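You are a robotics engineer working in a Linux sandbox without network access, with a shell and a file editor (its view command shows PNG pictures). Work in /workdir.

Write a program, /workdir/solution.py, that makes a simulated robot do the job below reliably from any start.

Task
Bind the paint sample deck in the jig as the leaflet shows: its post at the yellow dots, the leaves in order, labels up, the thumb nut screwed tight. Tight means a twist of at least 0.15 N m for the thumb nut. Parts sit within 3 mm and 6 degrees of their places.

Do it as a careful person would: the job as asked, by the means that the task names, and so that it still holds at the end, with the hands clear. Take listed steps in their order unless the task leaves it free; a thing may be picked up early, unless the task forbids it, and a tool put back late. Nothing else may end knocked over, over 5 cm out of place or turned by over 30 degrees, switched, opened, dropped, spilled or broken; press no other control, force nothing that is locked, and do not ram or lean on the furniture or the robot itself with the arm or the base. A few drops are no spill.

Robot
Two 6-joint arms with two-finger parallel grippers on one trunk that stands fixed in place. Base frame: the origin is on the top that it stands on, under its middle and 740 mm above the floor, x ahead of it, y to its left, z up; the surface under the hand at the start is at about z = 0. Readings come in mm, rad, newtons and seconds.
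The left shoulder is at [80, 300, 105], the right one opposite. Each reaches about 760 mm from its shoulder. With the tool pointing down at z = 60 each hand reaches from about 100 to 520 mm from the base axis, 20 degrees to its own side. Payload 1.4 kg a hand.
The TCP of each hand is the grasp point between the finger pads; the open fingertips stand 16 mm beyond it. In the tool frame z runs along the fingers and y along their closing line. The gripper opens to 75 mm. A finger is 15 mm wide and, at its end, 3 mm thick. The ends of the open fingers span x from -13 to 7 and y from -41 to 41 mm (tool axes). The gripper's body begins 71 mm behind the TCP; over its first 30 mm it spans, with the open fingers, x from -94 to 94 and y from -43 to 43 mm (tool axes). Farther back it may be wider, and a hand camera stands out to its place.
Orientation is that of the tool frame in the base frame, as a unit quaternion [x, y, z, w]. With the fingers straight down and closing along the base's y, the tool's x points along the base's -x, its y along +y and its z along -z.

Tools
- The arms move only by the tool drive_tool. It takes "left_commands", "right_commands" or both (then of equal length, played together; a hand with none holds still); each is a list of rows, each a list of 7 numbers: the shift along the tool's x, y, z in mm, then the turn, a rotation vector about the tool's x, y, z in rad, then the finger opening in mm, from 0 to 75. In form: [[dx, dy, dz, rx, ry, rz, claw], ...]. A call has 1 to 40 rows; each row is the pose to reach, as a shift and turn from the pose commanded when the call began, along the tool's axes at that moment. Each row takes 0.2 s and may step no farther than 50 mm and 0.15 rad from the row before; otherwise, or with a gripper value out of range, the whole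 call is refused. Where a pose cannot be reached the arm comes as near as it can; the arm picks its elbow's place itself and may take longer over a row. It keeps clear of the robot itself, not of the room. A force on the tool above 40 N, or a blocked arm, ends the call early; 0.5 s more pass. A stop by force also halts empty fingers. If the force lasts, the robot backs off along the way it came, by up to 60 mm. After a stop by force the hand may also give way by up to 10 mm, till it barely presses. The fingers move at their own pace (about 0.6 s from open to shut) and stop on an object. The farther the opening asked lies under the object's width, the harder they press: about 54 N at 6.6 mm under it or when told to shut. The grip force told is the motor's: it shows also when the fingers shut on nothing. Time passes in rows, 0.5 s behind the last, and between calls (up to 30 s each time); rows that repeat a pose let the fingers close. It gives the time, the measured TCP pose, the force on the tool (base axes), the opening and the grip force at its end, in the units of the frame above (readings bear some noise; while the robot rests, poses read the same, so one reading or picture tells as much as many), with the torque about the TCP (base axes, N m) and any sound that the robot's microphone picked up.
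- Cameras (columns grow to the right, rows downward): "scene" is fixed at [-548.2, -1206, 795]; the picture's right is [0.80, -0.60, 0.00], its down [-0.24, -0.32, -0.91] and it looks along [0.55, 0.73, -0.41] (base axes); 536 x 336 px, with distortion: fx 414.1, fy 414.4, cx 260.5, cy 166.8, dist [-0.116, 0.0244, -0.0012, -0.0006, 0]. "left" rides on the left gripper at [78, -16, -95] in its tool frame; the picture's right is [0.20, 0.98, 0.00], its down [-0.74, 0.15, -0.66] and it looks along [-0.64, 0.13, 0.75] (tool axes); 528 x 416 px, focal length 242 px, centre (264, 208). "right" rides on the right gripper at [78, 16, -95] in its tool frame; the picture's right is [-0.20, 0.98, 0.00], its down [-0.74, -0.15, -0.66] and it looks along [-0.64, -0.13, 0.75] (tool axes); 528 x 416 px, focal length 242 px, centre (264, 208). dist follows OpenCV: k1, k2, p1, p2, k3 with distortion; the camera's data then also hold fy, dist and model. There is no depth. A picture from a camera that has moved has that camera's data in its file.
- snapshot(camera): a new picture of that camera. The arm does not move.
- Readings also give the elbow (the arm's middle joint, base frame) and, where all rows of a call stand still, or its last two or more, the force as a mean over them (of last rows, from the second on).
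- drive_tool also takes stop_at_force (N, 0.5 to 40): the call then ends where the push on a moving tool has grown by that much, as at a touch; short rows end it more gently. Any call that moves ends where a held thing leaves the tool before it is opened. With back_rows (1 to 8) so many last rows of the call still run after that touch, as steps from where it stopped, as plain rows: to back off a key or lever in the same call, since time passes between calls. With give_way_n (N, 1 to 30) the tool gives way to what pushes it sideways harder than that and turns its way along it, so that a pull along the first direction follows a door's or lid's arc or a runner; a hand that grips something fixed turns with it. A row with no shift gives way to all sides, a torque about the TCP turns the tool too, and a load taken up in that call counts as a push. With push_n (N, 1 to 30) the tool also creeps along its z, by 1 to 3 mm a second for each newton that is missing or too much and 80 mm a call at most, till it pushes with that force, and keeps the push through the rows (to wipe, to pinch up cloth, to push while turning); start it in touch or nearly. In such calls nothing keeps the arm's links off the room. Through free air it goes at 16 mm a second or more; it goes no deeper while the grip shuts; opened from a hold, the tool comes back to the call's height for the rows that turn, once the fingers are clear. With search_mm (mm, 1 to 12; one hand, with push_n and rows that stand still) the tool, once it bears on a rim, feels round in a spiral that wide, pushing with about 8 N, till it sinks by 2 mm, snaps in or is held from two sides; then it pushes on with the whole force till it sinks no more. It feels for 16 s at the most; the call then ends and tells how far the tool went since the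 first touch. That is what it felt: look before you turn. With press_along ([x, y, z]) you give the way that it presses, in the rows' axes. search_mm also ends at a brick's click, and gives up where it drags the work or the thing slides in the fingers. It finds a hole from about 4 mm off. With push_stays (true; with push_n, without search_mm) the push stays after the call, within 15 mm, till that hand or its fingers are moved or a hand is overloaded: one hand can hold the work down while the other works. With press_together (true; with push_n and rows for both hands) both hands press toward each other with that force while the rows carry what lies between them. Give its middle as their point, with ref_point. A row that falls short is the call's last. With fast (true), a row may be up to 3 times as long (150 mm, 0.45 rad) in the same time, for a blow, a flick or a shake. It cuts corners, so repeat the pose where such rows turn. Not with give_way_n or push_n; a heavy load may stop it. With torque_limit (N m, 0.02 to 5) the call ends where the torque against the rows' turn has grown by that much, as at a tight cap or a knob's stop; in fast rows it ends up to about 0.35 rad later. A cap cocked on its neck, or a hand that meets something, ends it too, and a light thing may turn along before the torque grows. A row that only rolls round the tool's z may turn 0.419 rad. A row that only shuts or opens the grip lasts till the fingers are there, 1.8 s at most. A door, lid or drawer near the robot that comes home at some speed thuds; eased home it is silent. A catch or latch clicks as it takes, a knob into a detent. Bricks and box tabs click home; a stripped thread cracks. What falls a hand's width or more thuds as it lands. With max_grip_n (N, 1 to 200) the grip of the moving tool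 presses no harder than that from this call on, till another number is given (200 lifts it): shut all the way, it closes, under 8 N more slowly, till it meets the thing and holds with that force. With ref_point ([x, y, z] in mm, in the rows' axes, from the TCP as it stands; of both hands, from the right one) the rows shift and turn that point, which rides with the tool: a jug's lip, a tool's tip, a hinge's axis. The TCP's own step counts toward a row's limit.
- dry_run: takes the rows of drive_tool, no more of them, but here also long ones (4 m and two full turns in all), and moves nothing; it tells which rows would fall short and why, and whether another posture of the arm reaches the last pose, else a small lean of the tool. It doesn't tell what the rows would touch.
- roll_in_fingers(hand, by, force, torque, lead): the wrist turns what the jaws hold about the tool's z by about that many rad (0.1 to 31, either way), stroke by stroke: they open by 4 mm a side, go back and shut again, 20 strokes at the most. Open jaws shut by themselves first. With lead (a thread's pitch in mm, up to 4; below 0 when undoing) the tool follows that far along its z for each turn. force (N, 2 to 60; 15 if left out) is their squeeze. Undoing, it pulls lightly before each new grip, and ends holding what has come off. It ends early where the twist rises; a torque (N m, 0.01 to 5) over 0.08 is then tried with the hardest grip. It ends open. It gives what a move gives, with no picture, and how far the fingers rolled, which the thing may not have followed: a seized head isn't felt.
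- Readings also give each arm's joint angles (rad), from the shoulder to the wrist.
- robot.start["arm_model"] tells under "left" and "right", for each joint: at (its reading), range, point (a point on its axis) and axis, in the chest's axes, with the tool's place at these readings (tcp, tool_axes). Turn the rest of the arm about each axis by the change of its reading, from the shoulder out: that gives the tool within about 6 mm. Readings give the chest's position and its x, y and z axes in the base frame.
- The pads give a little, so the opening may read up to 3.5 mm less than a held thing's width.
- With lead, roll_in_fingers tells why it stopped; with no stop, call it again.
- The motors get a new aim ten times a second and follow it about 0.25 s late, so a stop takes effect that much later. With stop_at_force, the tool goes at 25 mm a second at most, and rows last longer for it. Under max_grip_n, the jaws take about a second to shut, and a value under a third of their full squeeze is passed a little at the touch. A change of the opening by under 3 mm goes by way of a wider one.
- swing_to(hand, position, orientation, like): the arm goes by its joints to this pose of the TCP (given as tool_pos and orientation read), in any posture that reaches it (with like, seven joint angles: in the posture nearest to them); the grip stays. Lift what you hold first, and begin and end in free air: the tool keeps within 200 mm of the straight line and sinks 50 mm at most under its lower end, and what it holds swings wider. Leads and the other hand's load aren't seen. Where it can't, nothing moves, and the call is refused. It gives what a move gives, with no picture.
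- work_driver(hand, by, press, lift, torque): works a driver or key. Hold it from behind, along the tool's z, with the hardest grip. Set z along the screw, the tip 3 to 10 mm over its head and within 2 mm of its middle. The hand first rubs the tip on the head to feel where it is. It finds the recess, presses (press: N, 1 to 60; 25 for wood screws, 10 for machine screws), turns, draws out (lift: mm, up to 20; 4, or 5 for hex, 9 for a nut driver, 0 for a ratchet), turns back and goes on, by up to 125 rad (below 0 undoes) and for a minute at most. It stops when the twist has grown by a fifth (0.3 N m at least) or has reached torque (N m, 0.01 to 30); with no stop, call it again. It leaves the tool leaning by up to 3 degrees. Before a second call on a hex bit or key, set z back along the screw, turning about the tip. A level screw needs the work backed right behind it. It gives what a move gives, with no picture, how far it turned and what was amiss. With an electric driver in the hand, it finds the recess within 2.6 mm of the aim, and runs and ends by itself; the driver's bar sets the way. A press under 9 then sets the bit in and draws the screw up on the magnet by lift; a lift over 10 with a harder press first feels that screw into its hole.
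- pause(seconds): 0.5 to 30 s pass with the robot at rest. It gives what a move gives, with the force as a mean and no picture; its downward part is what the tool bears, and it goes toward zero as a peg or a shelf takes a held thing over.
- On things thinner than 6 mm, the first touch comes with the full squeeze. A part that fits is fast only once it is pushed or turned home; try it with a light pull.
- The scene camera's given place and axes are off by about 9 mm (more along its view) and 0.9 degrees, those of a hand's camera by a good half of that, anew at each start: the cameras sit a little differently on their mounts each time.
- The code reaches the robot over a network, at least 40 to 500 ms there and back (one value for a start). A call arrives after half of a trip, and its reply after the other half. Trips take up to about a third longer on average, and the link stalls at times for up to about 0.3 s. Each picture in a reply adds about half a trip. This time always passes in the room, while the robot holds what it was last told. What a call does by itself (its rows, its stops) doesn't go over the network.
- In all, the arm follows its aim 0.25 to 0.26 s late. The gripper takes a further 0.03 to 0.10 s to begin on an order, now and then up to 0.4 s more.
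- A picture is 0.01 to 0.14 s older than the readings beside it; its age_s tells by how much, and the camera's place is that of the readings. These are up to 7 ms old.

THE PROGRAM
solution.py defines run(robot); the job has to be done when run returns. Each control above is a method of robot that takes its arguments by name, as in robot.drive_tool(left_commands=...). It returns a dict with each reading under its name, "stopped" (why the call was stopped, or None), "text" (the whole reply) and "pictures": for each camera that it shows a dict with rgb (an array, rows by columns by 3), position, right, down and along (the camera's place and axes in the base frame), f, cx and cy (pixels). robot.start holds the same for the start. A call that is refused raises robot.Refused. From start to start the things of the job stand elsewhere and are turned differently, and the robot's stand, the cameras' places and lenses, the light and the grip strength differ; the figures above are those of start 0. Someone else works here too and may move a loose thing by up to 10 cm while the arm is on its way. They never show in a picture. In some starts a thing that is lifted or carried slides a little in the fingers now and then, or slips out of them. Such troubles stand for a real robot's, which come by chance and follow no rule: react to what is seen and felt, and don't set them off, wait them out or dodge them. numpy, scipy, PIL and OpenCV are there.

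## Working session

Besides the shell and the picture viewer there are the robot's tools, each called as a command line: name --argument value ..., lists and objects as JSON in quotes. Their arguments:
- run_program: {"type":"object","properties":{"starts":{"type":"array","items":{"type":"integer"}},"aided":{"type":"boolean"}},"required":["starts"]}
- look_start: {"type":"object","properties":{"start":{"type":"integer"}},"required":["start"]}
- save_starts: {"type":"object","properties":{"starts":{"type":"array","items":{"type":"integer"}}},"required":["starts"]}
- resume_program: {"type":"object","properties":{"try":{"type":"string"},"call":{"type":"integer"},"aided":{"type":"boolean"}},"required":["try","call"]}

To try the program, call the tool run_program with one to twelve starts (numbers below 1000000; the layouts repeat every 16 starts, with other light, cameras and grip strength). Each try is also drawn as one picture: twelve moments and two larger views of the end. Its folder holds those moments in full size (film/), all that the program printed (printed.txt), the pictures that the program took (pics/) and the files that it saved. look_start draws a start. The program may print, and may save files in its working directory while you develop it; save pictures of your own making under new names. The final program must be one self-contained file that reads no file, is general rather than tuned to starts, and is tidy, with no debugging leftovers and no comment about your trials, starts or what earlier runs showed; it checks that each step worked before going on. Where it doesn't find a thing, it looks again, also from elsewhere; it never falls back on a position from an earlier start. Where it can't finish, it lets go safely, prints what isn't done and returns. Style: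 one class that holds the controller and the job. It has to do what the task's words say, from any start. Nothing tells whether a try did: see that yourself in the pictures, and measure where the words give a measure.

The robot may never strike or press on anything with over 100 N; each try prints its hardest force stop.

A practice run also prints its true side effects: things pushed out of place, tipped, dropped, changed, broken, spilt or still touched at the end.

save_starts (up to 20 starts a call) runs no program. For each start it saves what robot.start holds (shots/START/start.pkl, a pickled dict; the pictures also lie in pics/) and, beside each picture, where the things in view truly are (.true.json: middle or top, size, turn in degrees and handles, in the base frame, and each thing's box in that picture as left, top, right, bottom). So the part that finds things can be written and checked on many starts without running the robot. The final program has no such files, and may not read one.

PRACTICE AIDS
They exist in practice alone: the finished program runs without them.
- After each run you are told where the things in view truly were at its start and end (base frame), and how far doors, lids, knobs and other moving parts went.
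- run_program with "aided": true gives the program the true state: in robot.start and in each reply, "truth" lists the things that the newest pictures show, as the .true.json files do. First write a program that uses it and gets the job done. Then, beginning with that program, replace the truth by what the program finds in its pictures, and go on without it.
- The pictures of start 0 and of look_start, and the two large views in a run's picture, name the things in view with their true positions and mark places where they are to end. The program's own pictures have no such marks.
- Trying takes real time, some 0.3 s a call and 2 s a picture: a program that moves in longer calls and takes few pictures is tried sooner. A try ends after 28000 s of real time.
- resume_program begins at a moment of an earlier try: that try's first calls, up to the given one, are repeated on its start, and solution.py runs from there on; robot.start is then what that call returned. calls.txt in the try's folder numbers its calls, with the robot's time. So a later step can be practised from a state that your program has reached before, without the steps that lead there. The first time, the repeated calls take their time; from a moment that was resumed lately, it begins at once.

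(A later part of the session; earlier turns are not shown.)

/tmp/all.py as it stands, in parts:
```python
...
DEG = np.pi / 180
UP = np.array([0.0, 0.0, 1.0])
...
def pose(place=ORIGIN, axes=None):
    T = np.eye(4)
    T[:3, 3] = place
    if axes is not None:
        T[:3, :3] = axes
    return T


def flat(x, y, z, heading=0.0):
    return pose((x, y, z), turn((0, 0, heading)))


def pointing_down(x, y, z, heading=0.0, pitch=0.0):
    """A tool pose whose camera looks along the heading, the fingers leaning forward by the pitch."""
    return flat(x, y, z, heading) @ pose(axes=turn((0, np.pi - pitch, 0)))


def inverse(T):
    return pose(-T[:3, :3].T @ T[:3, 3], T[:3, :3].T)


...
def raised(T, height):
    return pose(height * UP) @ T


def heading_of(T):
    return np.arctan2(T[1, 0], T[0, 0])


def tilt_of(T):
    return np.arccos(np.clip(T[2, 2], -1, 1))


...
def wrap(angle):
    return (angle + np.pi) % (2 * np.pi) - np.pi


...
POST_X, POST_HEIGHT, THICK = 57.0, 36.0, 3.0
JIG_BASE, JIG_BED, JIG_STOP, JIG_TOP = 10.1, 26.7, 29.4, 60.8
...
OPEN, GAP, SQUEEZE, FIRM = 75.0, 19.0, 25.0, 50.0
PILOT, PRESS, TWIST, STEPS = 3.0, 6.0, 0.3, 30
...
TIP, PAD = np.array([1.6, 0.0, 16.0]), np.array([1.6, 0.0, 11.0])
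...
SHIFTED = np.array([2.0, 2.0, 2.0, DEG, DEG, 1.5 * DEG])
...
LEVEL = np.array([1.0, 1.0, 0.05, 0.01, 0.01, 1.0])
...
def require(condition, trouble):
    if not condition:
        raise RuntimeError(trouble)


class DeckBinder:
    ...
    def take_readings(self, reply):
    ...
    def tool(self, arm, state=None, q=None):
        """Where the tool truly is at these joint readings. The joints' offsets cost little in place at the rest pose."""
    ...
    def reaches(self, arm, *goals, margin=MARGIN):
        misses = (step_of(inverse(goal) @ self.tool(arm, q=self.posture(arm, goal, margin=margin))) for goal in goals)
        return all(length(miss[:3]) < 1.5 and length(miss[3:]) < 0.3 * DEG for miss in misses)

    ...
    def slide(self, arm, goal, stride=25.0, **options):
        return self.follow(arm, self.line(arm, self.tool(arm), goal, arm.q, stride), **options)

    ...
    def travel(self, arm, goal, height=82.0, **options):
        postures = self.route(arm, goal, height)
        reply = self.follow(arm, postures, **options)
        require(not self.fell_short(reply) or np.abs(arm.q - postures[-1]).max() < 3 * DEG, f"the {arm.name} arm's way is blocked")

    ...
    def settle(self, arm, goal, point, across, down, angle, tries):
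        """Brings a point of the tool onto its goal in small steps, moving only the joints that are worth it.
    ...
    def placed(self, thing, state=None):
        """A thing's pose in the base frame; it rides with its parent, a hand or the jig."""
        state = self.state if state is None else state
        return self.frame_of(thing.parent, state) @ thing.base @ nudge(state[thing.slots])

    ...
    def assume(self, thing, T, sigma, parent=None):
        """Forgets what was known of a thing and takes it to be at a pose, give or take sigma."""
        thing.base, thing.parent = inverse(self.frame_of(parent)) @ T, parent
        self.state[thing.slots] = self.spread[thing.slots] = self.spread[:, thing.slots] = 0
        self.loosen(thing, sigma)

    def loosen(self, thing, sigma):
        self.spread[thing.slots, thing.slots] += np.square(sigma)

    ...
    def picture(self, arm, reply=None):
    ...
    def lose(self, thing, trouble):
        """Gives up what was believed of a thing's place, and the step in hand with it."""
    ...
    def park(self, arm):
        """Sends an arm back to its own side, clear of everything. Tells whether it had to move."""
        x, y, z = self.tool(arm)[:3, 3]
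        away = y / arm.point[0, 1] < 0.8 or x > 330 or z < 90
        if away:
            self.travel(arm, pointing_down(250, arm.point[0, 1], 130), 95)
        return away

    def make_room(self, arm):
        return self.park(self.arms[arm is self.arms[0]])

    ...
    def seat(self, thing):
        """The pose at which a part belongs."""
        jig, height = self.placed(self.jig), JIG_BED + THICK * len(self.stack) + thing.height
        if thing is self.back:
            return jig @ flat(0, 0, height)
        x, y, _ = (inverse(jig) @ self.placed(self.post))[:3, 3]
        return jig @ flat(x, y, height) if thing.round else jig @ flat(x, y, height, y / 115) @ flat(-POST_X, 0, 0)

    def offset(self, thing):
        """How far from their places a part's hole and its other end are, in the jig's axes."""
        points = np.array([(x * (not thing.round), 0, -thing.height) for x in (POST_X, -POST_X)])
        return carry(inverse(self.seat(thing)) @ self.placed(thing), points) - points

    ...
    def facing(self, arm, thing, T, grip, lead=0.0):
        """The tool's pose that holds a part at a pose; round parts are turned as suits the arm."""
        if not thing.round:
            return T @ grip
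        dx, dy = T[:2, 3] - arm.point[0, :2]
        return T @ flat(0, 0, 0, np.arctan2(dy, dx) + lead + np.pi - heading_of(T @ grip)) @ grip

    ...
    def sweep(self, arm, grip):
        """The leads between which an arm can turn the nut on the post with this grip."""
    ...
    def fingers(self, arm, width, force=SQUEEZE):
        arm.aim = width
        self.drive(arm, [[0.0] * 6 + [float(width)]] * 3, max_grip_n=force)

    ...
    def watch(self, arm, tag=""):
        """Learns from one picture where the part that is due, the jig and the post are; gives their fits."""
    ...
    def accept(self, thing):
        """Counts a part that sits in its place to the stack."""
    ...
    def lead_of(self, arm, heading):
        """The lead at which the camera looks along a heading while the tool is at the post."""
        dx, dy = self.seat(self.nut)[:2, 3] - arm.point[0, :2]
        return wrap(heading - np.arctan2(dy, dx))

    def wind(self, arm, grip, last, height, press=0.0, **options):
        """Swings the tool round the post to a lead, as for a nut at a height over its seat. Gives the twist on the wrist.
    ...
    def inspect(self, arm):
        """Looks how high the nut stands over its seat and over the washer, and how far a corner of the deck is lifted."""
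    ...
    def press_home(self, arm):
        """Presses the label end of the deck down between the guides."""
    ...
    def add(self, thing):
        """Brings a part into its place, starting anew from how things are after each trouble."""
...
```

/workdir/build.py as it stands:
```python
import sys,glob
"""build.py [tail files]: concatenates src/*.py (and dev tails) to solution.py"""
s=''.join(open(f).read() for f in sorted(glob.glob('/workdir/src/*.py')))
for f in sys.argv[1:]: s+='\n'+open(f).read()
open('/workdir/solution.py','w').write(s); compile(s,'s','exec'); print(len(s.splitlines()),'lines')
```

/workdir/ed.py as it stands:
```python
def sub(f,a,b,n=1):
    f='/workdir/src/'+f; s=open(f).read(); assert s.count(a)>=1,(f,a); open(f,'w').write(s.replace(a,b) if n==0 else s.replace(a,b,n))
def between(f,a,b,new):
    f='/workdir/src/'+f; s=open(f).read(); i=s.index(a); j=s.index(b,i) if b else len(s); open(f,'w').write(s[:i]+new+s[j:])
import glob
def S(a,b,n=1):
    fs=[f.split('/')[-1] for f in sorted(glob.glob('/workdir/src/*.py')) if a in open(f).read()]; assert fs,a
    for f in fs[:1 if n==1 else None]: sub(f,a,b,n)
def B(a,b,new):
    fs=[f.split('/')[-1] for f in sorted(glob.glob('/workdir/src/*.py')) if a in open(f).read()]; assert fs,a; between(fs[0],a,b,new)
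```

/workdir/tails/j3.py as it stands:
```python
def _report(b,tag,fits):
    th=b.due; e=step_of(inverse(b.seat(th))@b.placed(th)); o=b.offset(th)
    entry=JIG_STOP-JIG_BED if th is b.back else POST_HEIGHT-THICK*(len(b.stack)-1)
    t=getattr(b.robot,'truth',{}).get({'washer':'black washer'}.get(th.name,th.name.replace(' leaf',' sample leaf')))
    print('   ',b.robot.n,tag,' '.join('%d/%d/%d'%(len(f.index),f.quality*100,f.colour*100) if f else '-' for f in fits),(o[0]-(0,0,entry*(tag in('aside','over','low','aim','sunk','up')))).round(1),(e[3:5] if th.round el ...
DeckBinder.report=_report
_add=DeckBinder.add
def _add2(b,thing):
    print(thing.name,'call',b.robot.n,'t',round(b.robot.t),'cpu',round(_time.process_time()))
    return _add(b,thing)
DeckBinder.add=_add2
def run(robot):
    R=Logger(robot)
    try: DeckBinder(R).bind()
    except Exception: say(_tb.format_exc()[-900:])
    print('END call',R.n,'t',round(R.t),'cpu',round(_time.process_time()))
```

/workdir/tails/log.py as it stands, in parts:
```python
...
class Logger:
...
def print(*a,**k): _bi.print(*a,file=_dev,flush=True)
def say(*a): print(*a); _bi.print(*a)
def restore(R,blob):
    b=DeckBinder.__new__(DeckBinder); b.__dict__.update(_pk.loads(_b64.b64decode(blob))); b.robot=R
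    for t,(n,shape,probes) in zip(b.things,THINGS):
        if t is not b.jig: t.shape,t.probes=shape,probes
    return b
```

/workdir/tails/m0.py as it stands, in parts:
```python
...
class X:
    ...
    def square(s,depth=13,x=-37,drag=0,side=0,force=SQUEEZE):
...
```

```bash
cd /workdir && cat > e42.py <<'EOF'
from ed import *
S("SIDE = [-1.0, -60]\n","")
S("PILOT, PRESS, TWIST, STEPS = 3.0, 6.0, 0.3, 30","PILOT, PRESS, TWIST, BUCKLED, STEPS = 3.0, 6.0, 0.3, 2.0, 30")
S("self.stack, self.due, self.tub_x = [], self.back, 222.0","self.stack, self.due, self.tub_x, self.squared, self.undone = [], self.back, 222.0, False, 0")
B("    def lead_of(self, arm, heading):","    def wind(",'''    def lead_of(self, arm):
        """How far the camera's heading is turned from the way between the shoulder and the post."""
        dx, dy = self.seat(self.nut)[:2, 3] - arm.point[0, :2]
        return wrap(heading_of(self.tool(arm)) - np.pi - np.arctan2(dy, dx))

''')
S("self.lead_of(arm, heading_of(self.tool(arm)) - np.pi), raised","self.lead_of(arm), raised")
B("    def press_home(self, arm):","    # ------------------------------------------------------------ the job",'''    def square(self, arm):
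        """Squeezes the stack from both sides at the post: where leaves stand out there, the deck buckles under the nut."""
        self.squared = True
        top = self.placed(self.jig) @ flat(POST_X, 0, JIG_BED + THICK * (len(self.stack) - 1))
        goals = (top @ pointing_down(0, 0, -9, heading, pitch * DEG) @ pose(-TIP)
                 for pitch in sorted(range(-25, 26, 5), key=abs) for heading in (0, np.pi))
        goal = next((goal for goal in goals if self.reaches(arm, goal, raised(goal, 30))), None)
        print("  SQUARE", goal is not None and (round(heading_of(goal) / DEG), round(180 - tilt_of(goal) / DEG)))  # DEV
        if goal is None:
            return
        grip, opening = inverse(self.placed(self.jig)) @ goal, self.front.width + GAP
        self.travel(arm, raised(goal, 25), width=opening)
        self.find_jig(arm)
        self.slide(arm, self.placed(self.jig) @ grip, 4, touching=True)
        self.settle(arm, self.placed(self.jig) @ grip, TIP, 1.0, 1.5, 1.5 * DEG, 3)
        self.fingers(arm, 0)
        print("      width", arm.width)  # DEV
        self.fingers(arm, opening)

    def find_jig(self, arm):
        """Makes sure from above that the jig is where it was."""
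        self.loosen(self.jig, SHIFTED * LEVEL)
        if not self.watch(arm, "above")[1]:
            self.lose(self.jig, "isn't where it was")

    def take_nut(self, arm, grip, lead, height, force):
        """Shuts the fingers on the nut, which stands at a height over its seat."""
        self.settle(arm, self.facing(arm, self.nut, raised(self.seat(self.nut), height), grip, lead), TIP * UP, 1.2, 2.0, 2 * DEG, 3)
        self.fingers(arm, 0, force)
        require(abs(arm.width - self.nut.width + 2) < 3.5, "the thumb nut didn't come between the fingers")

    def tighten(self):
        """Turns the nut down stroke by stroke, until it lies on the washer and withstands the twist.

        It breaks off to square the stack shortly before that, and to undo the nut again over a deck that has buckled.
        """
        nut, opening = self.nut, self.nut.width + GAP - 4
        grips = [pointing_down(0, 0, -10, 0, pitch * DEG) @ pose(-TIP * UP) for pitch in (0, 3, 6, 10, 15, 20, 25, 30)]
        (first, last), arm, grip = max(((self.sweep(arm, grip), arm, grip) for grip in grips for arm in self.arms),
                                       key=lambda option: option[0][0] - option[0][1] + tilt_of(option[2]))
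        print("  tighten", arm.name, first / DEG, last / DEG, round(180 - tilt_of(grip) / DEG))  # DEV
        require(first - last > 30 * DEG, "the thumb nut can't be turned where it is")
        self.make_room(arm)
        self.travel(arm, self.facing(arm, nut, raised(self.seat(nut), 28), grip, first), width=opening)
        self.find_jig(arm)
        self.slide(arm, self.facing(arm, nut, raised(self.seat(nut), max(self.offset(nut)[0, 2], 0.0)), grip, first), 4)
        idle, tight = [], False
        for _ in range(int(9 * 2 * np.pi / (first - last))):
            height, gap, lift = self.inspect(arm)
            print("      gap", round(gap, 1), "lift", round(lift, 1))  # DEV
            if gap < 1.8 and not self.squared:
                return self.square(arm)
            if gap < 1.8 and lift > BUCKLED + 0.3 * self.undone and self.undone < 3:
                self.squared, self.undone = False, self.undone + 1
                self.wind(arm, grip, last, height + 1)
                self.take_nut(arm, grip, last, self.inspect(arm)[0], FIRM)
                m = self.wind(arm, grip, first, 0.0, PRESS + 2, torque_limit=2 * TWIST)
                print("  UNDONE", m)  # DEV
                self.fingers(arm, opening)
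                raise RuntimeError("the deck has buckled under the nut")
            if tight:
                self.slide(arm, raised(self.tool(arm), 45), 8)
                return self.accept(nut)
            near = min(height, gap) < 3.5
            self.take_nut(arm, grip, first, height, FIRM if near else SQUEEZE)
            twist = -self.wind(arm, grip, first - 10 * DEG, height, PRESS) - max(idle, default=0.15) if near else 0.0
            print("      width", arm.width, "twist", round(twist, 2), "idle", np.round(idle[-1:], 2))  # DEV
            tight = twist >= 0.8 * TWIST
            if not tight:
                self.wind(arm, grip, last, height, PRESS, torque_limit=float(np.clip(TWIST - twist, 0.15, TWIST)))
            self.fingers(arm, opening)
            if tight:
                self.take_readings(self.robot.pause(seconds=3))
            else:
                idle.append(abs(self.wind(arm, grip, first, height)))
        raise RuntimeError("the thumb nut doesn't get tight")

''')
EOF
python3 e42.py && cat tails/n4.py tails/k3.py; grep -n "thumb nut" -A40 runs/032_start378/dev.txt | tail -60 | cut -c1-160
```

```text
def run(robot):
    R=Logger(robot); b=restore(R,BLOB)
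    try:
        arm=next(a for a in b.arms if a.held); nut=b.nut
        def rep(tag,look=True):
            r=R.last; v=b.picture(arm); f=b.track(v,b.jig); g=b.track(v,nut); t=R.truth['thumb nut']; j=R.truth['back cover']; jg=R.truth['binding jig']
            print(R.n,tag,'h',round(heading_of(b.tool(arm))/DEG%360-180),'nut',g and (inverse(b.seat(nut))@b.placed(nut))[:3,3].round(1),'true',t['centre'],t['yaw'],j['centre'],j['yaw'],jg['centre'][:2],jg['yaw'],'F',r[arm.name+'_wrist_force'],'M',r[arm.name+'_wrist_torque'][2],r[arm.name+'_width'])
        def turn_to(a0,a1,z0,z1,**k):
            n=int(abs(a1-a0)/(8*DEG))+1; q=arm.q; ps=[]
            for s in np.linspace(0,1,n+1)[1:]:
                q=b.posture(arm,b.facing(arm,nut,b.seat(nut)@pose((0,0,z0+s*(z1-z0))),grip,a0+s*(a1-a0)),q,MARGIN/3); ps.append(q)
            return b.follow(arm,ps,touching=True,**k)
        def lead():
            T=b.tool(arm); dx,dy=b.seat(nut)[:2,3]-arm.point[0,:2]; return wrap(heading_of(T)-np.pi-np.arctan2(dy,dx))
        grip=pointing_down(0,0,-11,0,5*DEG)@pose(-TIP); z=0
        arm.held=None; b.fingers(arm,38); b.assume(nut,b.placed(nut),SHIFTED,b.jig)
        turn_to(lead(),90*DEG,z,z); rep('back')
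        b.fingers(arm,0,50); arm.held=nut; b.assume(nut,b.placed(nut),SHIFTED*.5,arm); a=90*DEG
        for k in range(22):
            r=turn_to(a,a-6*DEG,z-2,z-2); a-=6*DEG; rep('step'); print('     ',[l for l in r['text'].split('\n') if not l.startswith(('left_','right_','chest','truth','time'))],r['left_gripper_force']) if k==0 or 'sound' in r['text'] else 0
            if r['left_wrist_torque'][2]>1.3: break
    except Exception: say(_tb.format_exc()[-600:])
def run(robot):
    b=DeckBinder(robot); arm=b.arms[1]; out=[]; rng=np.random.default_rng(1); back=inverse(forward(arm,arm.q)[0]); n=0
    while n<900:
        r,a=rng.uniform(75,125),rng.uniform(-70,70)*DEG; p=arm.point[0,:2]+r*np.array([np.cos(a),np.sin(a)])
        T=flat(*p,rng.uniform(6,12))@pointing_down(0,0,0,rng.uniform(-150,150)*DEG+a,rng.uniform(-30,45)*DEG)@pose(-PAD)
        q=solve(arm,T); e=step_of(inverse(T)@forward(arm,q)[0])
        if length(e[:3])>.5 or length(e[3:])>.003: continue
        rows=[[*map(float,step_of(back@x)),OPEN] for x in (pointing_down(*(arm.point[0,:2]+170*np.array([np.cos(a),np.sin(a)])),80,a),raised(T,60),T)]
        try: t=robot.dry_run(right_commands=rows)['text']
        except robot.Refused as e: continue
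        n+=1; out.append((T,q,t))
    _pk.dump((out,arm.point,arm.mount),open('dry.pkl','wb'))
112:thumb nut call 288 t 354 cpu 29
113-  plan right 83 40 [ 221.49 -311.98   11.55] 17 [ -2.  -3. -10.] 19.0
114-    301 lifted 35/100/100 - - [-165.9 -359.3  -26.4] [13.8 -5.5] [221.0, -311.0, 35.0] -70.0
115-  grip [ 1.  -1.7 -2.2  0.3  0.3  0.1] 23.6 in hand [ 1.5  0.2 -2.3  0.3 -0.2 -0.5] 1.0
116-  stage [262.77 -36.15  19.96] -127.58243416075796
117-  plan right 49 15 [261.18 -41.94  36.96] 0 [  1.   1. -11.] 19.0
118-    315 lifted 41/87/92 147/72/94 - [-121.8  -89.5  -30.7] [0.2 0.4] [264.0, -40.0, 33.0] -114.0
119-  grip [ 0.1  0.3 -1.  -0.  -0.1  0.1] 23.9 in hand [ 0.4  0.1 -0.6  0.5  0.6 -0.2] 0.88
120-    317 aside 41/92/90 274/75/95 30/80/100 [-0.5 -1.4 22.4] [-0.6 -0.5] [386.0, 48.0, 94.0] -68.0
121-    319 over 41/92/85 269/77/97 11/72/100 [-1.1 -1.7  4.7] [-0.6  0.5] [385.0, 48.0, 77.0] -68.0
122-    322 aim 41/90/82 269/76/98 - [-1.8 -2.1  6.2] [-0.7  0.5] [385.0, 48.0, 78.0] -67.0
123-        miss [0.2 0.1]
124-    324 sunk 42/95/86 268/77/96 - [-3.  -4.2  0.1] [-1.3  1.2] [384.0, 46.0, 72.0] -67.0
125-  FELT [ 0.01  0.51 -0.46]
126-    326 up 41/95/75 268/76/95 - [-3.5 -4.9  3.1] [-1.4  1. ] [383.0, 46.0, 75.0] -63.0
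127-    330 aim 41/90/78 269/78/97 14/85/100 [ 0.6 -0.2  4.8] [-1.1  0.3] [387.0, 50.0, 76.0] -64.0
128-        miss [ 0.1 -0.2]
129-    332 sunk 41/95/79 268/75/97 - [ 0.2 -1.3 -1.5] [-1.3  1. ] [387.0, 50.0, 69.0] -64.0
130-    336 done 68/92/89 129/84/88 - [-0.6  0.2  7.5] [ 0.3 -0.8] [387.0, 50.0, 69.0] -172.0
131-  tighten left 110.0 -110.0 0
132-    339 above 68/98/90 285/82/94 - [ 0.7 -0.3  6. ] [ 0.2 -1.2] [387.0, 50.0, 69.0] -172.0
133-    341 stroke 68/92/92 267/85/92 - [ 0.6 -0.5  5.9] [-0.2 -1.1] [387.0, 50.0, 69.0] -172.0
134-      width 23.6 twist 0.0 idle []
135-    349 stroke 68/98/88 269/86/92 - [ 0.8 -0.8  5.7] [-0.3 -0.8] [387.0, 49.0, 68.0] -33.0
136-      width 24.1 twist 0.0 idle [0.06]
137-    357 stroke 68/98/92 268/85/92 - [ 0.3 -0.8  5. ] [-0.5 -0.6] [387.0, 49.0, 68.0] 103.0
138-      width 24.1 twist 0.0 idle [0.06]
139-    367 stroke 69/98/92 269/84/92 - [ 0.6 -1.1  4.7] [-0.6 -0.4] [387.0, 49.0, 67.0] -122.0
140-      width 24.3 twist 0.0 idle [0.03]
141-    375 stroke 68/97/89 267/83/92 - [ 0.4 -0.8  4. ] [-0.9 -0.3] [387.0, 49.0, 66.0] 16.0
142-      width 24.5 twist 0.0 idle [0.06]
143-    383 stroke 69/94/92 267/82/92 - [ 0.3 -0.6  3.3] [-0.8 -0.2] [387.0, 50.0, 66.0] 155.0
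144-      width 24.5 twist 0.04 idle [0.06]
145-    392 stroke 69/94/94 268/84/92 - [ 1.1 -0.7  2.6] [-0.8 -0.2] [387.0, 49.0, 65.0] -64.0
146-      width 24.7 twist 0.02 idle [0.04]
147-    402 stroke 69/95/96 266/86/92 - [ 0.7 -0.7  2. ] [-0.7 -0.3] [387.0, 49.0, 65.0] 77.0
148-      width 24.7 twist 0.03 idle [0.02]
149-    411 stroke 69/92/95 261/86/93 - [ 1.  -0.9  1.5] [-0.7 -0.3] [387.0, 49.0, 64.0] -142.0
150-      width 24.3 twist 0.06 idle [0.04]
151-    421 stroke 69/91/99 260/83/92 - [ 1.2 -0.9  1. ] [-0.7 -0.4] [388.0, 49.0, 63.0] -1.0
152-      width 23.2 twist -0.0 idle [0.05]
--
156:The deck is bound and the thumb nut is tight.
157-END call 437 t 632 cpu 40
```

```bash
cd /workdir && python3 - <<'EOF'
from ed import *
S('''        print("      width", arm.width)  # DEV
        self.fingers(arm, opening)
''','''        print("      width", arm.width)  # DEV
        self.fingers(arm, opening)
        self.slide(arm, raised(self.tool(arm), 35), 8)
''')
EOF
cat > tails/r0.py <<'EOF'
SQ=True
def run(robot):
    R=Logger(robot); b=restore(R,BLOB); b.front=b.parts[-3]; b.readings=robot.start; b.squared=SQ; b.undone=0
    try:
        for a in b.arms: b.picture(a)
        for p in b.parts:
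            if p not in b.stack: say(p.name,b.add(p))
        for a in b.arms: b.park(a)
    except Exception: say(_tb.format_exc()[-900:])
    print('END call',R.n,'t',round(R.t),'cpu',round(_time.process_time()))
EOF
python3 build.py tails/log.py tails/j3.py tails/blob.py tails/r0.py
```

```text
1607 lines
```

resume_program --try "032_start378" --call 420 --aided true

```text
start 378: the program ran to its end; ended at 844 s after 138 calls; force stops 0; side effects: none; picture: runs/042_start378/film.png
truly, at the start (base frame, mm): binding jig middle [330.0, 50.0, 31.0], turned -90.0 degrees; back cover middle [453.0, -213.0, 38.0], turned 180.0 degrees; purple sample leaf middle [339.0, 311.0, 20.0], turned -96.0 degrees; blue sample leaf middle [385.0, -213.0, 20.0], turned 180.0 degrees; teal sample leaf middle [353.0, 446.0, 20.0], turned -96.0 degrees; green sample leaf middle [325.0, 175.0, 20.0], turned -96.0 degrees; yellow sample leaf middle [521.0, -213.0, 20.0], turned 180.0 degrees; orange sample leaf middle [346.0, 378.0, 20.0], turned -96.0 degrees; red sample leaf middle [332.0, 243.0, 20.0], turned -96.0 degrees; front cover middle [317.0, -213.0, 20.0], turned 180.0 degrees; thumb nut middle [220.0, -308.0, 8.0], turned -68.0 degrees; leaf board middle [339.0, 311.0, 9.0], turned -96.0 degrees; cover board middle [385.0, -213.0, 12.0], turned 180.0 degrees; blue printed t-shirt middle [415.0, -437.0, 37.0], its own corners (two of the hem, then the upper outer ends) [[335.0, -445.0, 6.0], [408.0, -429.0, 5.0], [461.0, -537.0, 5.0], [359.0, -367.0, 5.0]], the middle of its top edge [507.0, -461.0, 6.0], 20% lying open; shirt tub middle [420.0, -450.0, 45.0], turned -90.0 degrees; sample deck leaflet middle [570.0, 129.0, 133.0],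 turned -94.0 degrees
truly, at the end (base frame, mm): binding jig middle [330.0, 50.0, 31.0], turned -90.0 degrees; back cover middle [328.0, 50.0, 47.0], turned -91.0 degrees; purple sample leaf middle [328.0, 50.0, 33.0], turned -91.0 degrees; blue sample leaf middle [328.0, 50.0, 36.0], turned -91.0 degrees; teal sample leaf middle [328.0, 50.0, 39.0], turned -91.0 degrees; green sample leaf middle [328.0, 50.0, 42.0], turned -91.0 degrees; yellow sample leaf middle [329.0, 50.0, 45.0], turned -91.0 degrees; orange sample leaf middle [329.0, 50.0, 48.0], turned -91.0 degrees; red sample leaf middle [329.0, 50.0, 51.0], turned -91.0 degrees; front cover middle [329.0, 50.0, 54.0], turned -91.0 degrees; black washer middle [386.0, 50.0, 55.0], turned 156.0 degrees; thumb nut middle [386.0, 49.0, 63.0], turned -134.0 degrees; leaf board middle [339.0, 311.0, 9.0], turned -96.0 degrees; cover board middle [384.0, -213.0, 12.0], turned 180.0 degrees; blue printed t-shirt middle [415.0, -437.0, 37.0], its own corners (two of the hem, then the upper outer ends) [[335.0, -445.0, 6.0], [408.0, -429.0, 5.0], [461.0, -537.0, 5.0], [359.0, -367.0, 5.0]], the middle of its top edge [507.0, -461.0, 6.0], 20% lying open; shirt tub middle [420.0, -450.0, 45.0], turned -90.0 degrees
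thumb nut True
```

```bash
cd /workdir && cut -c1-150 runs/042_start378/dev.txt; cat t48.py; timeout 100 python3 t48.py 042_start378 0 140 | cut -c1-170 | tail -90
```

```text
thumb nut call 2 t 600 cpu 1
  tighten left 110.0 -110.0 0
    4 above 68/86/99 282/80/94 - [ 1.3 -0.9  0.8] [-0.7 -0.2] [388.0, 49.0, 63.0] -1.0
    6 stroke 68/94/99 267/82/93 - [ 1.2 -0.9  0.7] [-0.8 -0.2] [388.0, 49.0, 63.0] -1.0
      gap 0.9 lift 1.1
      width 23.4 twist -0.06 idle []
  #11 STOP drive_tool stopped in row 9 (left hand): the torque grew by the amount asked; the commanded pose is now the measured one
    17 stroke 69/78/94 259/79/78 - [0.1 2.5 1.9] [-1.  -0.5] [386.0, 53.0, 64.0] 179.0
      gap 1.2 lift 1.2
      width 23.2 twist 0.4 idle [0.09]
    24 stroke 68/77/94 267/78/74 - [1.  3.1 2. ] [-1.3 -0.6] [387.0, 53.0, 65.0] 180.0
      gap 1.7 lift 2.4
    27 stroke 68/77/88 309/76/84 - [1.5 3.7 2.3] [-1.9 -0.7] [387.0, 53.0, 65.0] 180.0
  UNDONE 0.1119444242169032
Trouble: the deck has buckled under the nut.
   at 33
  tighten left 110.0 -110.0 0
    35 above 68/83/92 277/84/51 - [0.9 3.3 1.5] [-1.7 -0.3] [380.0, 50.0, 64.0] 44.0
    37 stroke 62/93/92 268/82/51 - [-6.   0.   1.1] [-1.3  0.4] [380.0, 50.0, 64.0] 44.0
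      gap -0.8 lift 4.4
  SQUARE (180, 0)
    39 above 68/94/98 136/94/24 - [-5.9  0.5  0.7] [-1.2  1.1] [380.0, 50.0, 64.0] 44.0
      width 45.8
  tighten left 110.0 -110.0 0
    48 above 68/79/87 280/81/51 - [-6.   0.4  0.6] [-1.2  1.2] [380.0, 50.0, 64.0] 44.0
    50 stroke 61/91/89 261/82/53 - [-6.1  0.1  1. ] [-1.3  1.2] [380.0, 50.0, 64.0] 44.0
      gap -0.5 lift 4.3
    53 stroke 68/82/96 309/81/73 - [-5.8  0.3  1.4] [-0.9  1.2] [380.0, 50.0, 64.0] 44.0
  UNDONE 0.10484602455059697
Trouble: the deck has buckled under the nut.
   at 59
  tighten left 110.0 -110.0 0
    61 above 68/92/88 282/84/57 - [-5.7  0.4  1.5] [-0.9  1.1] [384.0, 50.0, 65.0] -96.0
    63 stroke 68/89/81 266/78/57 - [-3.1  0.6  2.1] [-1.   0.9] [384.0, 50.0, 65.0] -96.0
      gap 0.8 lift 4.3
  SQUARE (180, 0)
    65 above 68/94/93 133/96/68 - [-3.   1.   1.6] [-1.1  1.2] [384.0, 50.0, 65.0] -96.0
      width 45.8
  tighten left 110.0 -110.0 0
    74 above 69/94/90 277/83/57 - [-3.   1.   1.6] [-1.1  1.2] [384.0, 50.0, 65.0] -96.0
    76 stroke 68/95/92 269/83/58 - [-3.   0.9  1.4] [-1.3  1.2] [384.0, 50.0, 65.0] -96.0
      gap -0.1 lift 4.0
    79 stroke 68/88/95 309/79/74 - [-2.8  1.1  1.8] [-0.9  1.2] [384.0, 50.0, 65.0] -96.0
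  UNDONE 0.11771710081332132
Trouble: the deck has buckled under the nut.
   at 85
  tighten left 110.0 -110.0 0
    87 above 68/95/87 284/80/60 - [-2.7  1.1  1.9] [-0.9  1.2] [384.0, 50.0, 65.0] 124.0
    89 stroke 68/94/90 268/84/56 - [-2.8  1.   2. ] [-1.1  1.1] [384.0, 50.0, 65.0] 124.0
      gap 0.3 lift 4.2
  SQUARE (180, 0)
    91 above 69/94/95 138/97/71 - [-2.7  1.   1.9] [-1.2  1.3] [384.0, 50.0, 65.0] 124.0
      width 45.8
  tighten left 110.0 -110.0 0
    97 above 68/95/88 279/84/62 - [-2.7  1.   1.9] [-1.2  1.3] [384.0, 50.0, 65.0] 124.0
    99 stroke 68/92/91 268/80/57 - [-2.9  0.9  2.1] [-1.4  1.3] [384.0, 50.0, 65.0] 124.0
      gap 0.2 lift 4.3
      width 24.7 twist -0.05 idle []
    107 stroke 69/98/87 262/79/87 - [-1.5  0.7  2. ] [-1.5  1.3] [385.0, 51.0, 65.0] -96.0
      gap 0.4 lift 4.1
      width 24.3 twist -0.01 idle [0.08]
    118 stroke 69/92/93 261/82/87 - [-0.6  0.4  1.7] [-1.7  1.2] [386.0, 51.0, 64.0] 46.0
      gap 0.3 lift 4.1
      width 23.2 twist -0.01 idle [0.06]
  #124 STOP drive_tool stopped in row 7 (left hand): the torque grew by the amount asked; the commanded pose is now the measured one
    130 stroke 69/89/92 261/80/88 - [-0.6  0.1  1.4] [-1.8  1.2] [386.0, 50.0, 63.0] -133.0
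      gap 0.7 lift 3.8
      width 23.4 twist 0.56 idle [0.08]
    136 stroke 68/92/96 267/80/87 - [-0.9 -0.7  1. ] [-1.9  1.1] [386.0, 49.0, 63.0] -134.0
      gap 0.4 lift 3.7
thumb nut True
END call 138 t 844 cpu 18
from lab import *
# t48.py run a b : yaw/tilt of all plates per call
L=load(sys.argv[1],False); a,b=int(sys.argv[2]),int(sys.argv[3]); a%=len(L); b=min(b%100000,len(L)-1)
last=None
for c in range(a,b+1):
    n,k,r=L[c]; tr=r.get('truth')
    if not tr or n!='drive_tool': continue
    tr=tr['things'] if isinstance(tr,dict) else tr; d={t['name'][:4]:t for t in tr if 't-shirt' not in t['name']}
    nm='right' if 'right_commands' in k else 'left'; rows=k.get(nm+'_commands',[]); T=DeckBinder.read_pose(r,nm)
    f=lambda x:'%d %d %d y%d t%d'%(*d[x]['centre'],d[x]['yaw'],d[x]['tilt']) if x in d else '-'
    print(c,'%.1f'%r['time_s'],'w%d'%r[nm+'_width'],'h%d'%(heading_of(T)/DEG%360-180),'M%.2f'%r[nm+'_wrist_torque'][2],'S' if r['stopped'] else '','F',np.round(r[nm+'_wrist_force']).astype(int),'|',f('back'),'|',''.join(str(int(d[x]['yaw']+95)) if x in d and -95<=d[x]['yaw']<=-86 else '?' for x in ('back','purp','blue','teal','gree','yell','oran','red ','fron')),'|',f('blac'),'|',f('thum'))
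22 633.1 w41 h62 M0.08  F [-4  2 -2] | 330 52 48 y-90 t5 | 555555577 | 387 51 57 y155 t5 | 387 53 65 y180 t5
25 641.1 w41 h-69 M0.05  F [ 8 -6  2] | 330 52 48 y-90 t5 | 555555577 | 387 51 57 y155 t5 | 387 53 65 y180 t5
26 643.7 w41 h-147 M0.07  F [ 4 -3  1] | 330 52 48 y-90 t5 | 555555577 | 387 51 57 y155 t5 | 387 53 65 y180 t5
28 645.1 w41 h-147 M0.04  F [ 1  0 -1] | 330 52 48 y-90 t5 | 555555577 | - | 387 53 65 y180 t5
29 646.2 w41 h-148 M0.06  F [-2  3 -2] | 330 52 48 y-90 t5 | 555555577 | - | 387 53 65 y180 t5
30 647.5 w24 h-148 M-0.23  F [1 2 1] | 330 51 49 y-91 t4 | 455555577 | - | 388 52 65 y180 t4
31 653.2 w24 h-15 M-0.13  F [ 6 -4  5] | 323 51 50 y-90 t4 | 555555577 | - | 381 52 65 y-46 t4
32 656.0 w23 h71 M-0.11  F [ 4 -2  6] | 323 50 48 y-90 t2 | 555555566 | - | 380 50 64 y44 t2
33 657.3 w40 h71 M-0.03  F [ 1 -1  2] | 323 50 48 y-90 t2 | 555555566 | - | 380 50 64 y44 t2
34 659.2 w40 h72 M-0.03  F [ 0  0 -2] | 323 50 48 y-90 t2 | 555555566 | - | 380 50 64 y44 t2
36 661.5 w40 h72 M0.00  F [ 1 -1  2] | 323 50 48 y-90 t2 | 555555566 | 380 49 56 y156 t2 | 380 50 64 y44 t2
38 665.7 w64 h0 M0.05  F [ 3 -2  3] | 323 50 48 y-90 t2 | 555555566 | 380 49 56 y156 t2 | 380 50 64 y44 t2
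40 668.2 w64 h-1 M0.07  F [ 3 -2  2] | 323 50 48 y-90 t2 | 555555566 | 380 49 56 y156 t2 | 380 50 64 y44 t2
41 669.2 w64 h-1 M0.05  F [-4  3 -2] | 323 50 48 y-90 t2 | 555555566 | 380 49 56 y156 t2 | 380 50 64 y44 t2
42 670.2 w64 h-1 M0.06  F [-1  1 -1] | 323 50 48 y-90 t2 | 555555566 | 380 49 56 y156 t2 | 380 50 64 y44 t2
43 671.1 w64 h0 M0.01  F [-4  3 -3] | 323 50 48 y-90 t2 | 555555566 | 380 49 56 y156 t2 | 380 50 64 y44 t2
44 673.3 w45 h0 M0.00  F [-4  3  0] | 323 50 48 y-90 t2 | 555555555 | 380 49 56 y156 t2 | 380 50 64 y44 t2
45 674.7 w64 h0 M0.02  F [-4  3 -1] | 323 50 48 y-90 t2 | 555555555 | 380 49 56 y156 t2 | 380 50 64 y44 t2
46 676.3 w64 h0 M-0.02  F [-6  4 -2] | 323 50 48 y-90 t2 | 555555555 | 380 49 56 y156 t2 | 380 50 64 y44 t2
47 680.0 w40 h71 M-0.07  F [ 4 -2  0] | 323 50 48 y-90 t2 | 555555555 | 380 49 56 y156 t2 | 380 50 64 y44 t2
49 682.3 w40 h72 M-0.06  F [ 4 -3  1] | 323 50 48 y-90 t2 | 555555555 | 380 49 56 y156 t2 | 380 50 64 y44 t2
51 686.8 w40 h-61 M0.08  F [0 0 1] | 323 50 48 y-90 t2 | 555555555 | 380 49 56 y156 t2 | 380 50 64 y44 t2
52 689.6 w40 h-147 M0.03  F [ 3 -4  1] | 323 50 48 y-90 t2 | 555555555 | 380 49 56 y156 t2 | 380 50 64 y44 t2
54 691.0 w40 h-147 M0.05  F [ 1 -1 -1] | 323 50 48 y-90 t2 | 555555555 | 380 49 56 y156 t2 | 380 50 64 y44 t2
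55 692.0 w40 h-147 M0.05  F [ 0 -1  0] | 323 50 48 y-90 t2 | 555555555 | 380 49 56 y156 t2 | 380 50 64 y44 t2
56 693.3 w24 h-147 M0.00  F [-2  2  0] | 324 49 48 y-90 t2 | 555444444 | 381 48 56 y156 t2 | 381 48 64 y44 t2
57 697.5 w24 h-15 M-0.09  F [ 3 -3  4] | 326 49 48 y-90 t2 | 555554444 | 384 49 56 y156 t2 | 384 49 64 y176 t2
58 700.3 w24 h71 M-0.11  F [ 7 -3  5] | 326 50 48 y-90 t2 | 555555555 | 384 50 56 y156 t2 | 384 51 65 y-96 t2
59 701.7 w41 h71 M-0.02  F [ 2 -1  2] | 326 50 47 y-90 t2 | 555555555 | 384 50 56 y156 t2 | 384 50 64 y-96 t2
60 703.9 w41 h71 M0.01  F [-1  1 -2] | 326 50 48 y-90 t2 | 555555555 | 384 50 56 y156 t2 | 384 50 65 y-96 t2
62 706.3 w41 h72 M0.01  F [ 6 -4  2] | 326 50 48 y-90 t2 | 555555555 | 384 50 56 y156 t2 | 384 50 65 y-96 t2
64 710.4 w65 h0 M0.03  F [ 5 -3  1] | 326 50 48 y-90 t2 | 555555555 | 384 50 56 y156 t2 | 384 50 65 y-96 t2
66 713.0 w65 h-1 M0.03  F [1 0 0] | 326 50 48 y-90 t2 | 555555555 | 384 50 56 y156 t2 | 384 50 65 y-96 t2
67 713.9 w65 h0 M-0.03  F [-3  3 -3] | 326 50 48 y-90 t2 | 555555555 | 384 50 56 y156 t2 | 384 50 65 y-96 t2
68 714.9 w65 h0 M0.01  F [ 0 -1  0] | 326 50 48 y-90 t2 | 555555555 | 384 50 56 y156 t2 | 384 50 65 y-96 t2
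69 715.9 w65 h0 M0.01  F [ 2 -1 -1] | 326 50 48 y-90 t2 | 555555555 | 384 50 56 y156 t2 | 384 50 65 y-96 t2
70 718.0 w45 h0 M-0.02  F [ 4 -2 -1] | 326 50 47 y-90 t2 | 555555555 | 384 50 56 y156 t2 | 384 50 64 y-96 t2
71 719.4 w64 h0 M-0.02  F [-1  1 -1] | 326 50 48 y-90 t2 | 555555555 | 384 50 56 y156 t2 | 384 50 65 y-96 t2
72 721.0 w64 h0 M-0.01  F [-5  4 -2] | 326 50 48 y-90 t2 | 555555555 | 384 50 56 y156 t2 | 384 50 65 y-96 t2
73 725.0 w40 h71 M-0.05  F [ 7 -5  3] | 326 50 48 y-90 t2 | 555555555 | 384 50 56 y156 t2 | 384 50 65 y-96 t2
75 727.3 w40 h72 M-0.04  F [ 2 -2  2] | 326 50 48 y-90 t2 | 555555555 | 384 50 56 y156 t2 | 384 50 65 y-96 t2
77 732.1 w40 h-61 M0.10  F [ 5 -4  2] | 326 50 48 y-90 t2 | 555555555 | 384 50 56 y156 t2 | 384 50 65 y-96 t2
78 734.8 w40 h-147 M0.10  F [ 4 -4  2] | 326 50 48 y-90 t2 | 555555555 | 384 50 56 y156 t2 | 384 50 65 y-96 t2
80 736.3 w40 h-147 M0.03  F [ 2 -2  1] | 326 50 48 y-90 t2 | 555555555 | 384 50 56 y156 t2 | 384 50 65 y-96 t2
81 737.2 w40 h-147 M0.00  F [1 0 0] | 326 50 48 y-90 t2 | 555555555 | 384 50 56 y156 t2 | 384 50 65 y-96 t2
82 738.6 w24 h-147 M0.06  F [ 2 -2  1] | 327 49 48 y-90 t2 | 555555555 | 385 49 56 y156 t2 | 384 49 65 y-97 t2
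83 742.8 w24 h-14 M-0.10  F [ 8 -5  5] | 326 50 47 y-90 t2 | 555555555 | 384 50 56 y156 t2 | 384 50 65 y37 t2
84 745.6 w24 h71 M-0.12  F [ 7 -2  4] | 326 50 48 y-90 t2 | 566555555 | 384 51 56 y157 t2 | 384 51 65 y124 t2
85 747.0 w40 h71 M-0.06  F [1 0 1] | 326 50 47 y-89 t2 | 666555555 | 384 50 56 y157 t2 | 384 50 65 y124 t2
86 749.0 w40 h72 M-0.06  F [ 5 -3  0] | 326 50 47 y-89 t2 | 666555555 | 384 50 56 y157 t2 | 384 50 65 y124 t2
88 751.4 w40 h71 M0.00  F [ 4 -4  2] | 326 50 47 y-89 t2 | 666555555 | 384 50 56 y157 t2 | 384 50 65 y124 t2
90 755.5 w64 h0 M0.03  F [ 3 -2  3] | 326 50 47 y-89 t2 | 666555555 | 384 50 56 y157 t2 | 384 50 65 y124 t2
92 758.3 w64 h0 M0.07  F [-1  0  1] | 326 50 47 y-89 t2 | 666555555 | 384 50 56 y157 t2 | 384 50 65 y124 t2
93 760.4 w45 h-1 M0.01  F [1 0 1] | 326 50 47 y-89 t2 | 666555555 | 384 50 56 y157 t2 | 384 50 65 y124 t2
94 761.8 w64 h-1 M0.05  F [0 0 1] | 326 50 48 y-89 t2 | 666555555 | 384 51 56 y157 t2 | 384 50 65 y124 t2
95 763.4 w64 h-1 M0.04  F [-6  4 -3] | 326 50 48 y-89 t2 | 666555555 | 384 51 56 y157 t2 | 384 50 65 y124 t2
96 767.1 w40 h71 M-0.05  F [ 4 -4  2] | 326 50 48 y-89 t2 | 666555555 | 384 51 56 y157 t2 | 384 50 65 y124 t2
98 769.4 w40 h72 M-0.01  F [-1  0  0] | 326 50 48 y-89 t2 | 666555555 | 384 51 56 y157 t2 | 384 50 65 y124 t2
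100 771.3 w24 h72 M-0.03  F [1 0 1] | 329 49 47 y-90 t2 | 555555555 | 387 50 56 y156 t2 | 386 50 65 y123 t2
101 772.3 w24 h62 M0.10  F [-6  3  1] | 328 49 47 y-90 t2 | 555555555 | 386 49 56 y156 t2 | 386 49 65 y114 t2
102 776.3 w24 h-69 M0.07  F [ 6 -4  6] | 328 50 48 y-91 t2 | 444444444 | 386 49 56 y156 t2 | 386 49 65 y-18 t2
103 778.9 w24 h-147 M0.09  F [ 7 -4  5] | 328 51 47 y-90 t2 | 555555555 | 386 51 56 y156 t2 | 385 51 64 y-96 t2
104 780.2 w40 h-147 M0.05  F [ 2 -2  3] | 328 51 48 y-90 t2 | 555555555 | 386 51 56 y156 t2 | 385 51 65 y-96 t2
105 784.5 w40 h-14 M-0.09  F [ 0  0 -1] | 328 51 48 y-90 t2 | 555555555 | 386 51 56 y156 t2 | 385 51 65 y-96 t2
106 787.2 w40 h71 M-0.08  F [ 4 -4  2] | 328 51 48 y-90 t2 | 555555555 | 386 51 56 y156 t2 | 385 51 65 y-96 t2
108 788.7 w40 h71 M-0.04  F [ 0 -1 -1] | 328 51 48 y-90 t2 | 555555555 | 386 51 56 y156 t2 | 385 51 65 y-96 t2
109 789.7 w40 h71 M-0.02  F [0 0 0] | 328 51 48 y-90 t2 | 555555555 | 386 51 56 y156 t2 | 385 51 65 y-96 t2
110 790.8 w40 h72 M-0.01  F [-2  2 -1] | 328 51 48 y-90 t2 | 555555555 | 386 51 56 y156 t2 | 385 51 65 y-96 t2
111 792.1 w24 h71 M0.00  F [-2  1  0] | 328 51 48 y-90 t2 | 555555555 | 386 51 56 y156 t2 | 386 50 65 y-96 t2
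112 793.1 w24 h62 M0.07  F [-6  3  0] | 328 50 47 y-90 t2 | 555555555 | 386 50 56 y156 t2 | 386 50 65 y-106 t2
113 797.4 w24 h-69 M0.12  F [ 8 -7  5] | 329 50 48 y-90 t2 | 555555555 | 387 50 56 y156 t2 | 387 49 64 y123 t2
114 800.1 w24 h-147 M0.09  F [ 6 -6  4] | 329 51 47 y-90 t2 | 555555555 | 387 51 56 y156 t2 | 386 50 64 y46 t2
115 801.5 w41 h-147 M-0.01  F [ 2 -2  2] | 329 51 47 y-90 t2 | 555555555 | 387 51 56 y156 t2 | 386 51 64 y46 t2
116 805.7 w41 h-14 M-0.08  F [ 7 -6  2] | 329 51 47 y-90 t2 | 555555555 | 387 51 56 y156 t2 | 386 51 64 y46 t2
117 808.5 w41 h71 M-0.06  F [ 4 -2  1] | 329 51 47 y-90 t2 | 555555555 | 387 51 56 y156 t2 | 386 51 64 y46 t2
119 810.0 w41 h71 M-0.03  F [ 3 -2  0] | 329 51 47 y-90 t2 | 555555555 | 387 51 56 y156 t2 | 386 51 64 y46 t2
120 811.0 w41 h72 M0.01  F [ 2 -1  0] | 329 51 47 y-90 t2 | 555555555 | 387 51 56 y156 t2 | 386 51 64 y46 t2
121 812.3 w23 h72 M-0.03  F [ 2 -1  0] | 329 51 47 y-90 t2 | 555555555 | 386 51 56 y156 t2 | 386 51 64 y50 t2
122 813.3 w23 h62 M0.07  F [-5  3  0] | 328 50 47 y-90 t2 | 555555555 | 386 50 56 y156 t2 | 386 50 64 y40 t2
123 817.7 w23 h-68 M0.28  F [ 6 -5  4] | 330 50 47 y-91 t2 | 444444444 | 388 49 56 y156 t2 | 387 49 64 y-89 t2
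124 821.0 w23 h-112 M-0.07 S F [-3  4  0] | 328 50 47 y-89 t2 | 666555555 | 386 51 56 y157 t2 | 386 50 64 y-133 t2
127 823.8 w41 h-112 M0.01  F [0 0 0] | 328 50 47 y-89 t2 | 666555555 | 386 51 55 y157 t2 | 386 50 63 y-133 t2
128 827.9 w41 h23 M-0.08  F [ 6 -5  2] | 328 50 47 y-89 t2 | 666555555 | 386 51 55 y157 t2 | 386 50 63 y-133 t2
129 829.7 w41 h71 M-0.08  F [0 0 0] | 328 50 47 y-89 t2 | 666555555 | 386 51 55 y157 t2 | 386 50 63 y-133 t2
131 831.2 w41 h71 M0.01  F [ 1 -1  0] | 328 50 47 y-89 t2 | 666555555 | 386 51 55 y157 t2 | 386 50 63 y-133 t2
132 832.5 w23 h71 M-0.08  F [ 2 -1  0] | 329 50 47 y-89 t2 | 666555555 | 386 51 55 y157 t2 | 386 50 63 y-133 t2
133 833.5 w23 h65 M0.64  F [-2  1  0] | 328 50 47 y-91 t2 | 444444444 | 386 49 55 y156 t2 | 386 49 63 y-134 t2
134 834.9 w41 h62 M0.05  F [-2  1  0] | 328 50 47 y-91 t2 | 444444444 | 386 50 55 y156 t2 | 386 49 63 y-134 t2
137 840.7 w41 h62 M0.01  F [-5  3 -2] | 328 50 47 y-91 t2 | 444444444 | 386 50 55 y156 t2 | 386 49 63 y-134 t2
138 843.9 w41 h0 M0.06  F [ 3 -1  2] | 328 50 47 y-91 t2 | 444444444 | 386 50 55 y156 t2 | 386 49 63 y-134 t2
```

```bash
cd /workdir && python3 - <<'EOF'
from ed import *
S('''        print("      width", arm.width)  # DEV
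        self.fingers(arm, opening)
''','''        along = (inverse(self.placed(self.jig)) @ self.placed(self.front))[0, 3]
        print("      width", arm.width, "along", round(along, 1))  # DEV
        if abs(along) > 2:  # the deck has ridden up on a stop
            self.slide(arm, pose(top[:3, :3] @ (-along - 1.5 * np.sign(along), 0, -2)) @ self.tool(arm), 1, touching=True)
            self.assume(self.nut, raised(self.seat(self.nut), 1), SHIFTED, self.jig)
        self.fingers(arm, opening)
''')
EOF
python3 build.py tails/log.py tails/j3.py tails/blob.py tails/r0.py
```

```text
1611 lines
```

resume_program --try "032_start378" --call 420 --aided true

```text
start 378: the program ran to its end; ended at 633 s after 22 calls; force stops 0; side effects: none; picture: runs/043_start378/film.png
truly, at the start (base frame, mm): binding jig middle [330.0, 50.0, 31.0], turned -90.0 degrees; back cover middle [453.0, -213.0, 38.0], turned 180.0 degrees; purple sample leaf middle [339.0, 311.0, 20.0], turned -96.0 degrees; blue sample leaf middle [385.0, -213.0, 20.0], turned 180.0 degrees; teal sample leaf middle [353.0, 446.0, 20.0], turned -96.0 degrees; green sample leaf middle [325.0, 175.0, 20.0], turned -96.0 degrees; yellow sample leaf middle [521.0, -213.0, 20.0], turned 180.0 degrees; orange sample leaf middle [346.0, 378.0, 20.0], turned -96.0 degrees; red sample leaf middle [332.0, 243.0, 20.0], turned -96.0 degrees; front cover middle [317.0, -213.0, 20.0], turned 180.0 degrees; thumb nut middle [220.0, -308.0, 8.0], turned -68.0 degrees; leaf board middle [339.0, 311.0, 9.0], turned -96.0 degrees; cover board middle [385.0, -213.0, 12.0], turned 180.0 degrees; blue printed t-shirt middle [415.0, -437.0, 37.0], its own corners (two of the hem, then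 the upper outer ends) [[335.0, -445.0, 6.0], [408.0, -429.0, 5.0], [461.0, -537.0, 5.0], [359.0, -367.0, 5.0]], the middle of its top edge [507.0, -461.0, 6.0], 20% lying open; shirt tub middle [420.0, -450.0, 45.0], turned -90.0 degrees; sample deck leaflet middle [570.0, 129.0, 133.0], turned -94.0 degrees
truly, at the end (base frame, mm): binding jig middle [330.0, 50.0, 31.0], turned -90.0 degrees; back cover middle [330.0, 50.0, 45.0], turned -91.0 degrees; purple sample leaf middle [330.0, 50.0, 31.0], turned -91.0 degrees; blue sample leaf middle [329.0, 50.0, 34.0], turned -91.0 degrees; teal sample leaf middle [330.0, 50.0, 37.0], turned -91.0 degrees; green sample leaf middle [330.0, 50.0, 40.0], turned -91.0 degrees; yellow sample leaf middle [329.0, 49.0, 43.0], turned -91.0 degrees; orange sample leaf middle [329.0, 49.0, 46.0], turned -91.0 degrees; red sample leaf middle [329.0, 50.0, 49.0], turned -90.0 degrees; front cover middle [329.0, 50.0, 52.0], turned -90.0 degrees; black washer middle [386.0, 49.0, 55.0], turned 154.0 degrees; thumb nut middle [387.0, 49.0, 63.0], turned -115.0 degrees; leaf board middle [339.0, 311.0, 9.0], turned -96.0 degrees; cover board middle [384.0, -213.0, 12.0], turned 180.0 degrees; blue printed t-shirt middle [415.0, -437.0, 37.0], its own corners (two of the hem, then the upper outer ends) [[335.0, -445.0, 6.0], [408.0, -429.0, 5.0], [461.0, -537.0, 5.0], [359.0, -367.0, 5.0]], the middle of its top edge [507.0, -461.0, 6.0], 20% lying open; shirt tub middle [420.0, -450.0, 45.0], turned -90.0 degrees
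thumb nut True
```

```bash
cd /workdir && cut -c1-150 runs/043_start378/dev.txt; sed -i 's/^SQ=True/SQ=False/' tails/r0.py; python3 build.py tails/log.py tails/j3.py tails/blob.py tails/r0.py
```

```text
thumb nut call 2 t 600 cpu 0
  tighten left 110.0 -110.0 0
    4 above 68/89/99 282/82/94 - [ 1.3 -0.8  0.9] [-0.6 -0.2] [388.0, 49.0, 63.0] -1.0
    6 stroke 68/95/99 268/83/92 - [ 1.3 -0.7  0.7] [-0.7 -0.2] [388.0, 49.0, 63.0] -1.0
      gap 0.9 lift 1.1
      width 23.4 twist -0.05 idle []
  #9 STOP drive_tool stopped in row 15 (left hand): the torque grew by the amount asked; the commanded pose is now the measured one
    14 stroke 68/97/91 259/81/91 - [ 0.1 -0.4  1. ] [-0.7 -0.3] [386.0, 50.0, 63.0] -109.0
      gap 1.3 lift 1.0
      width 24.7 twist 0.47 idle [0.05]
    20 stroke 68/95/99 265/82/93 - [ 0.  -0.9  0.8] [-0.9 -0.3] [387.0, 49.0, 63.0] -115.0
      gap 0.7 lift 0.2
thumb nut True
END call 22 t 633 cpu 3
1611 lines
```

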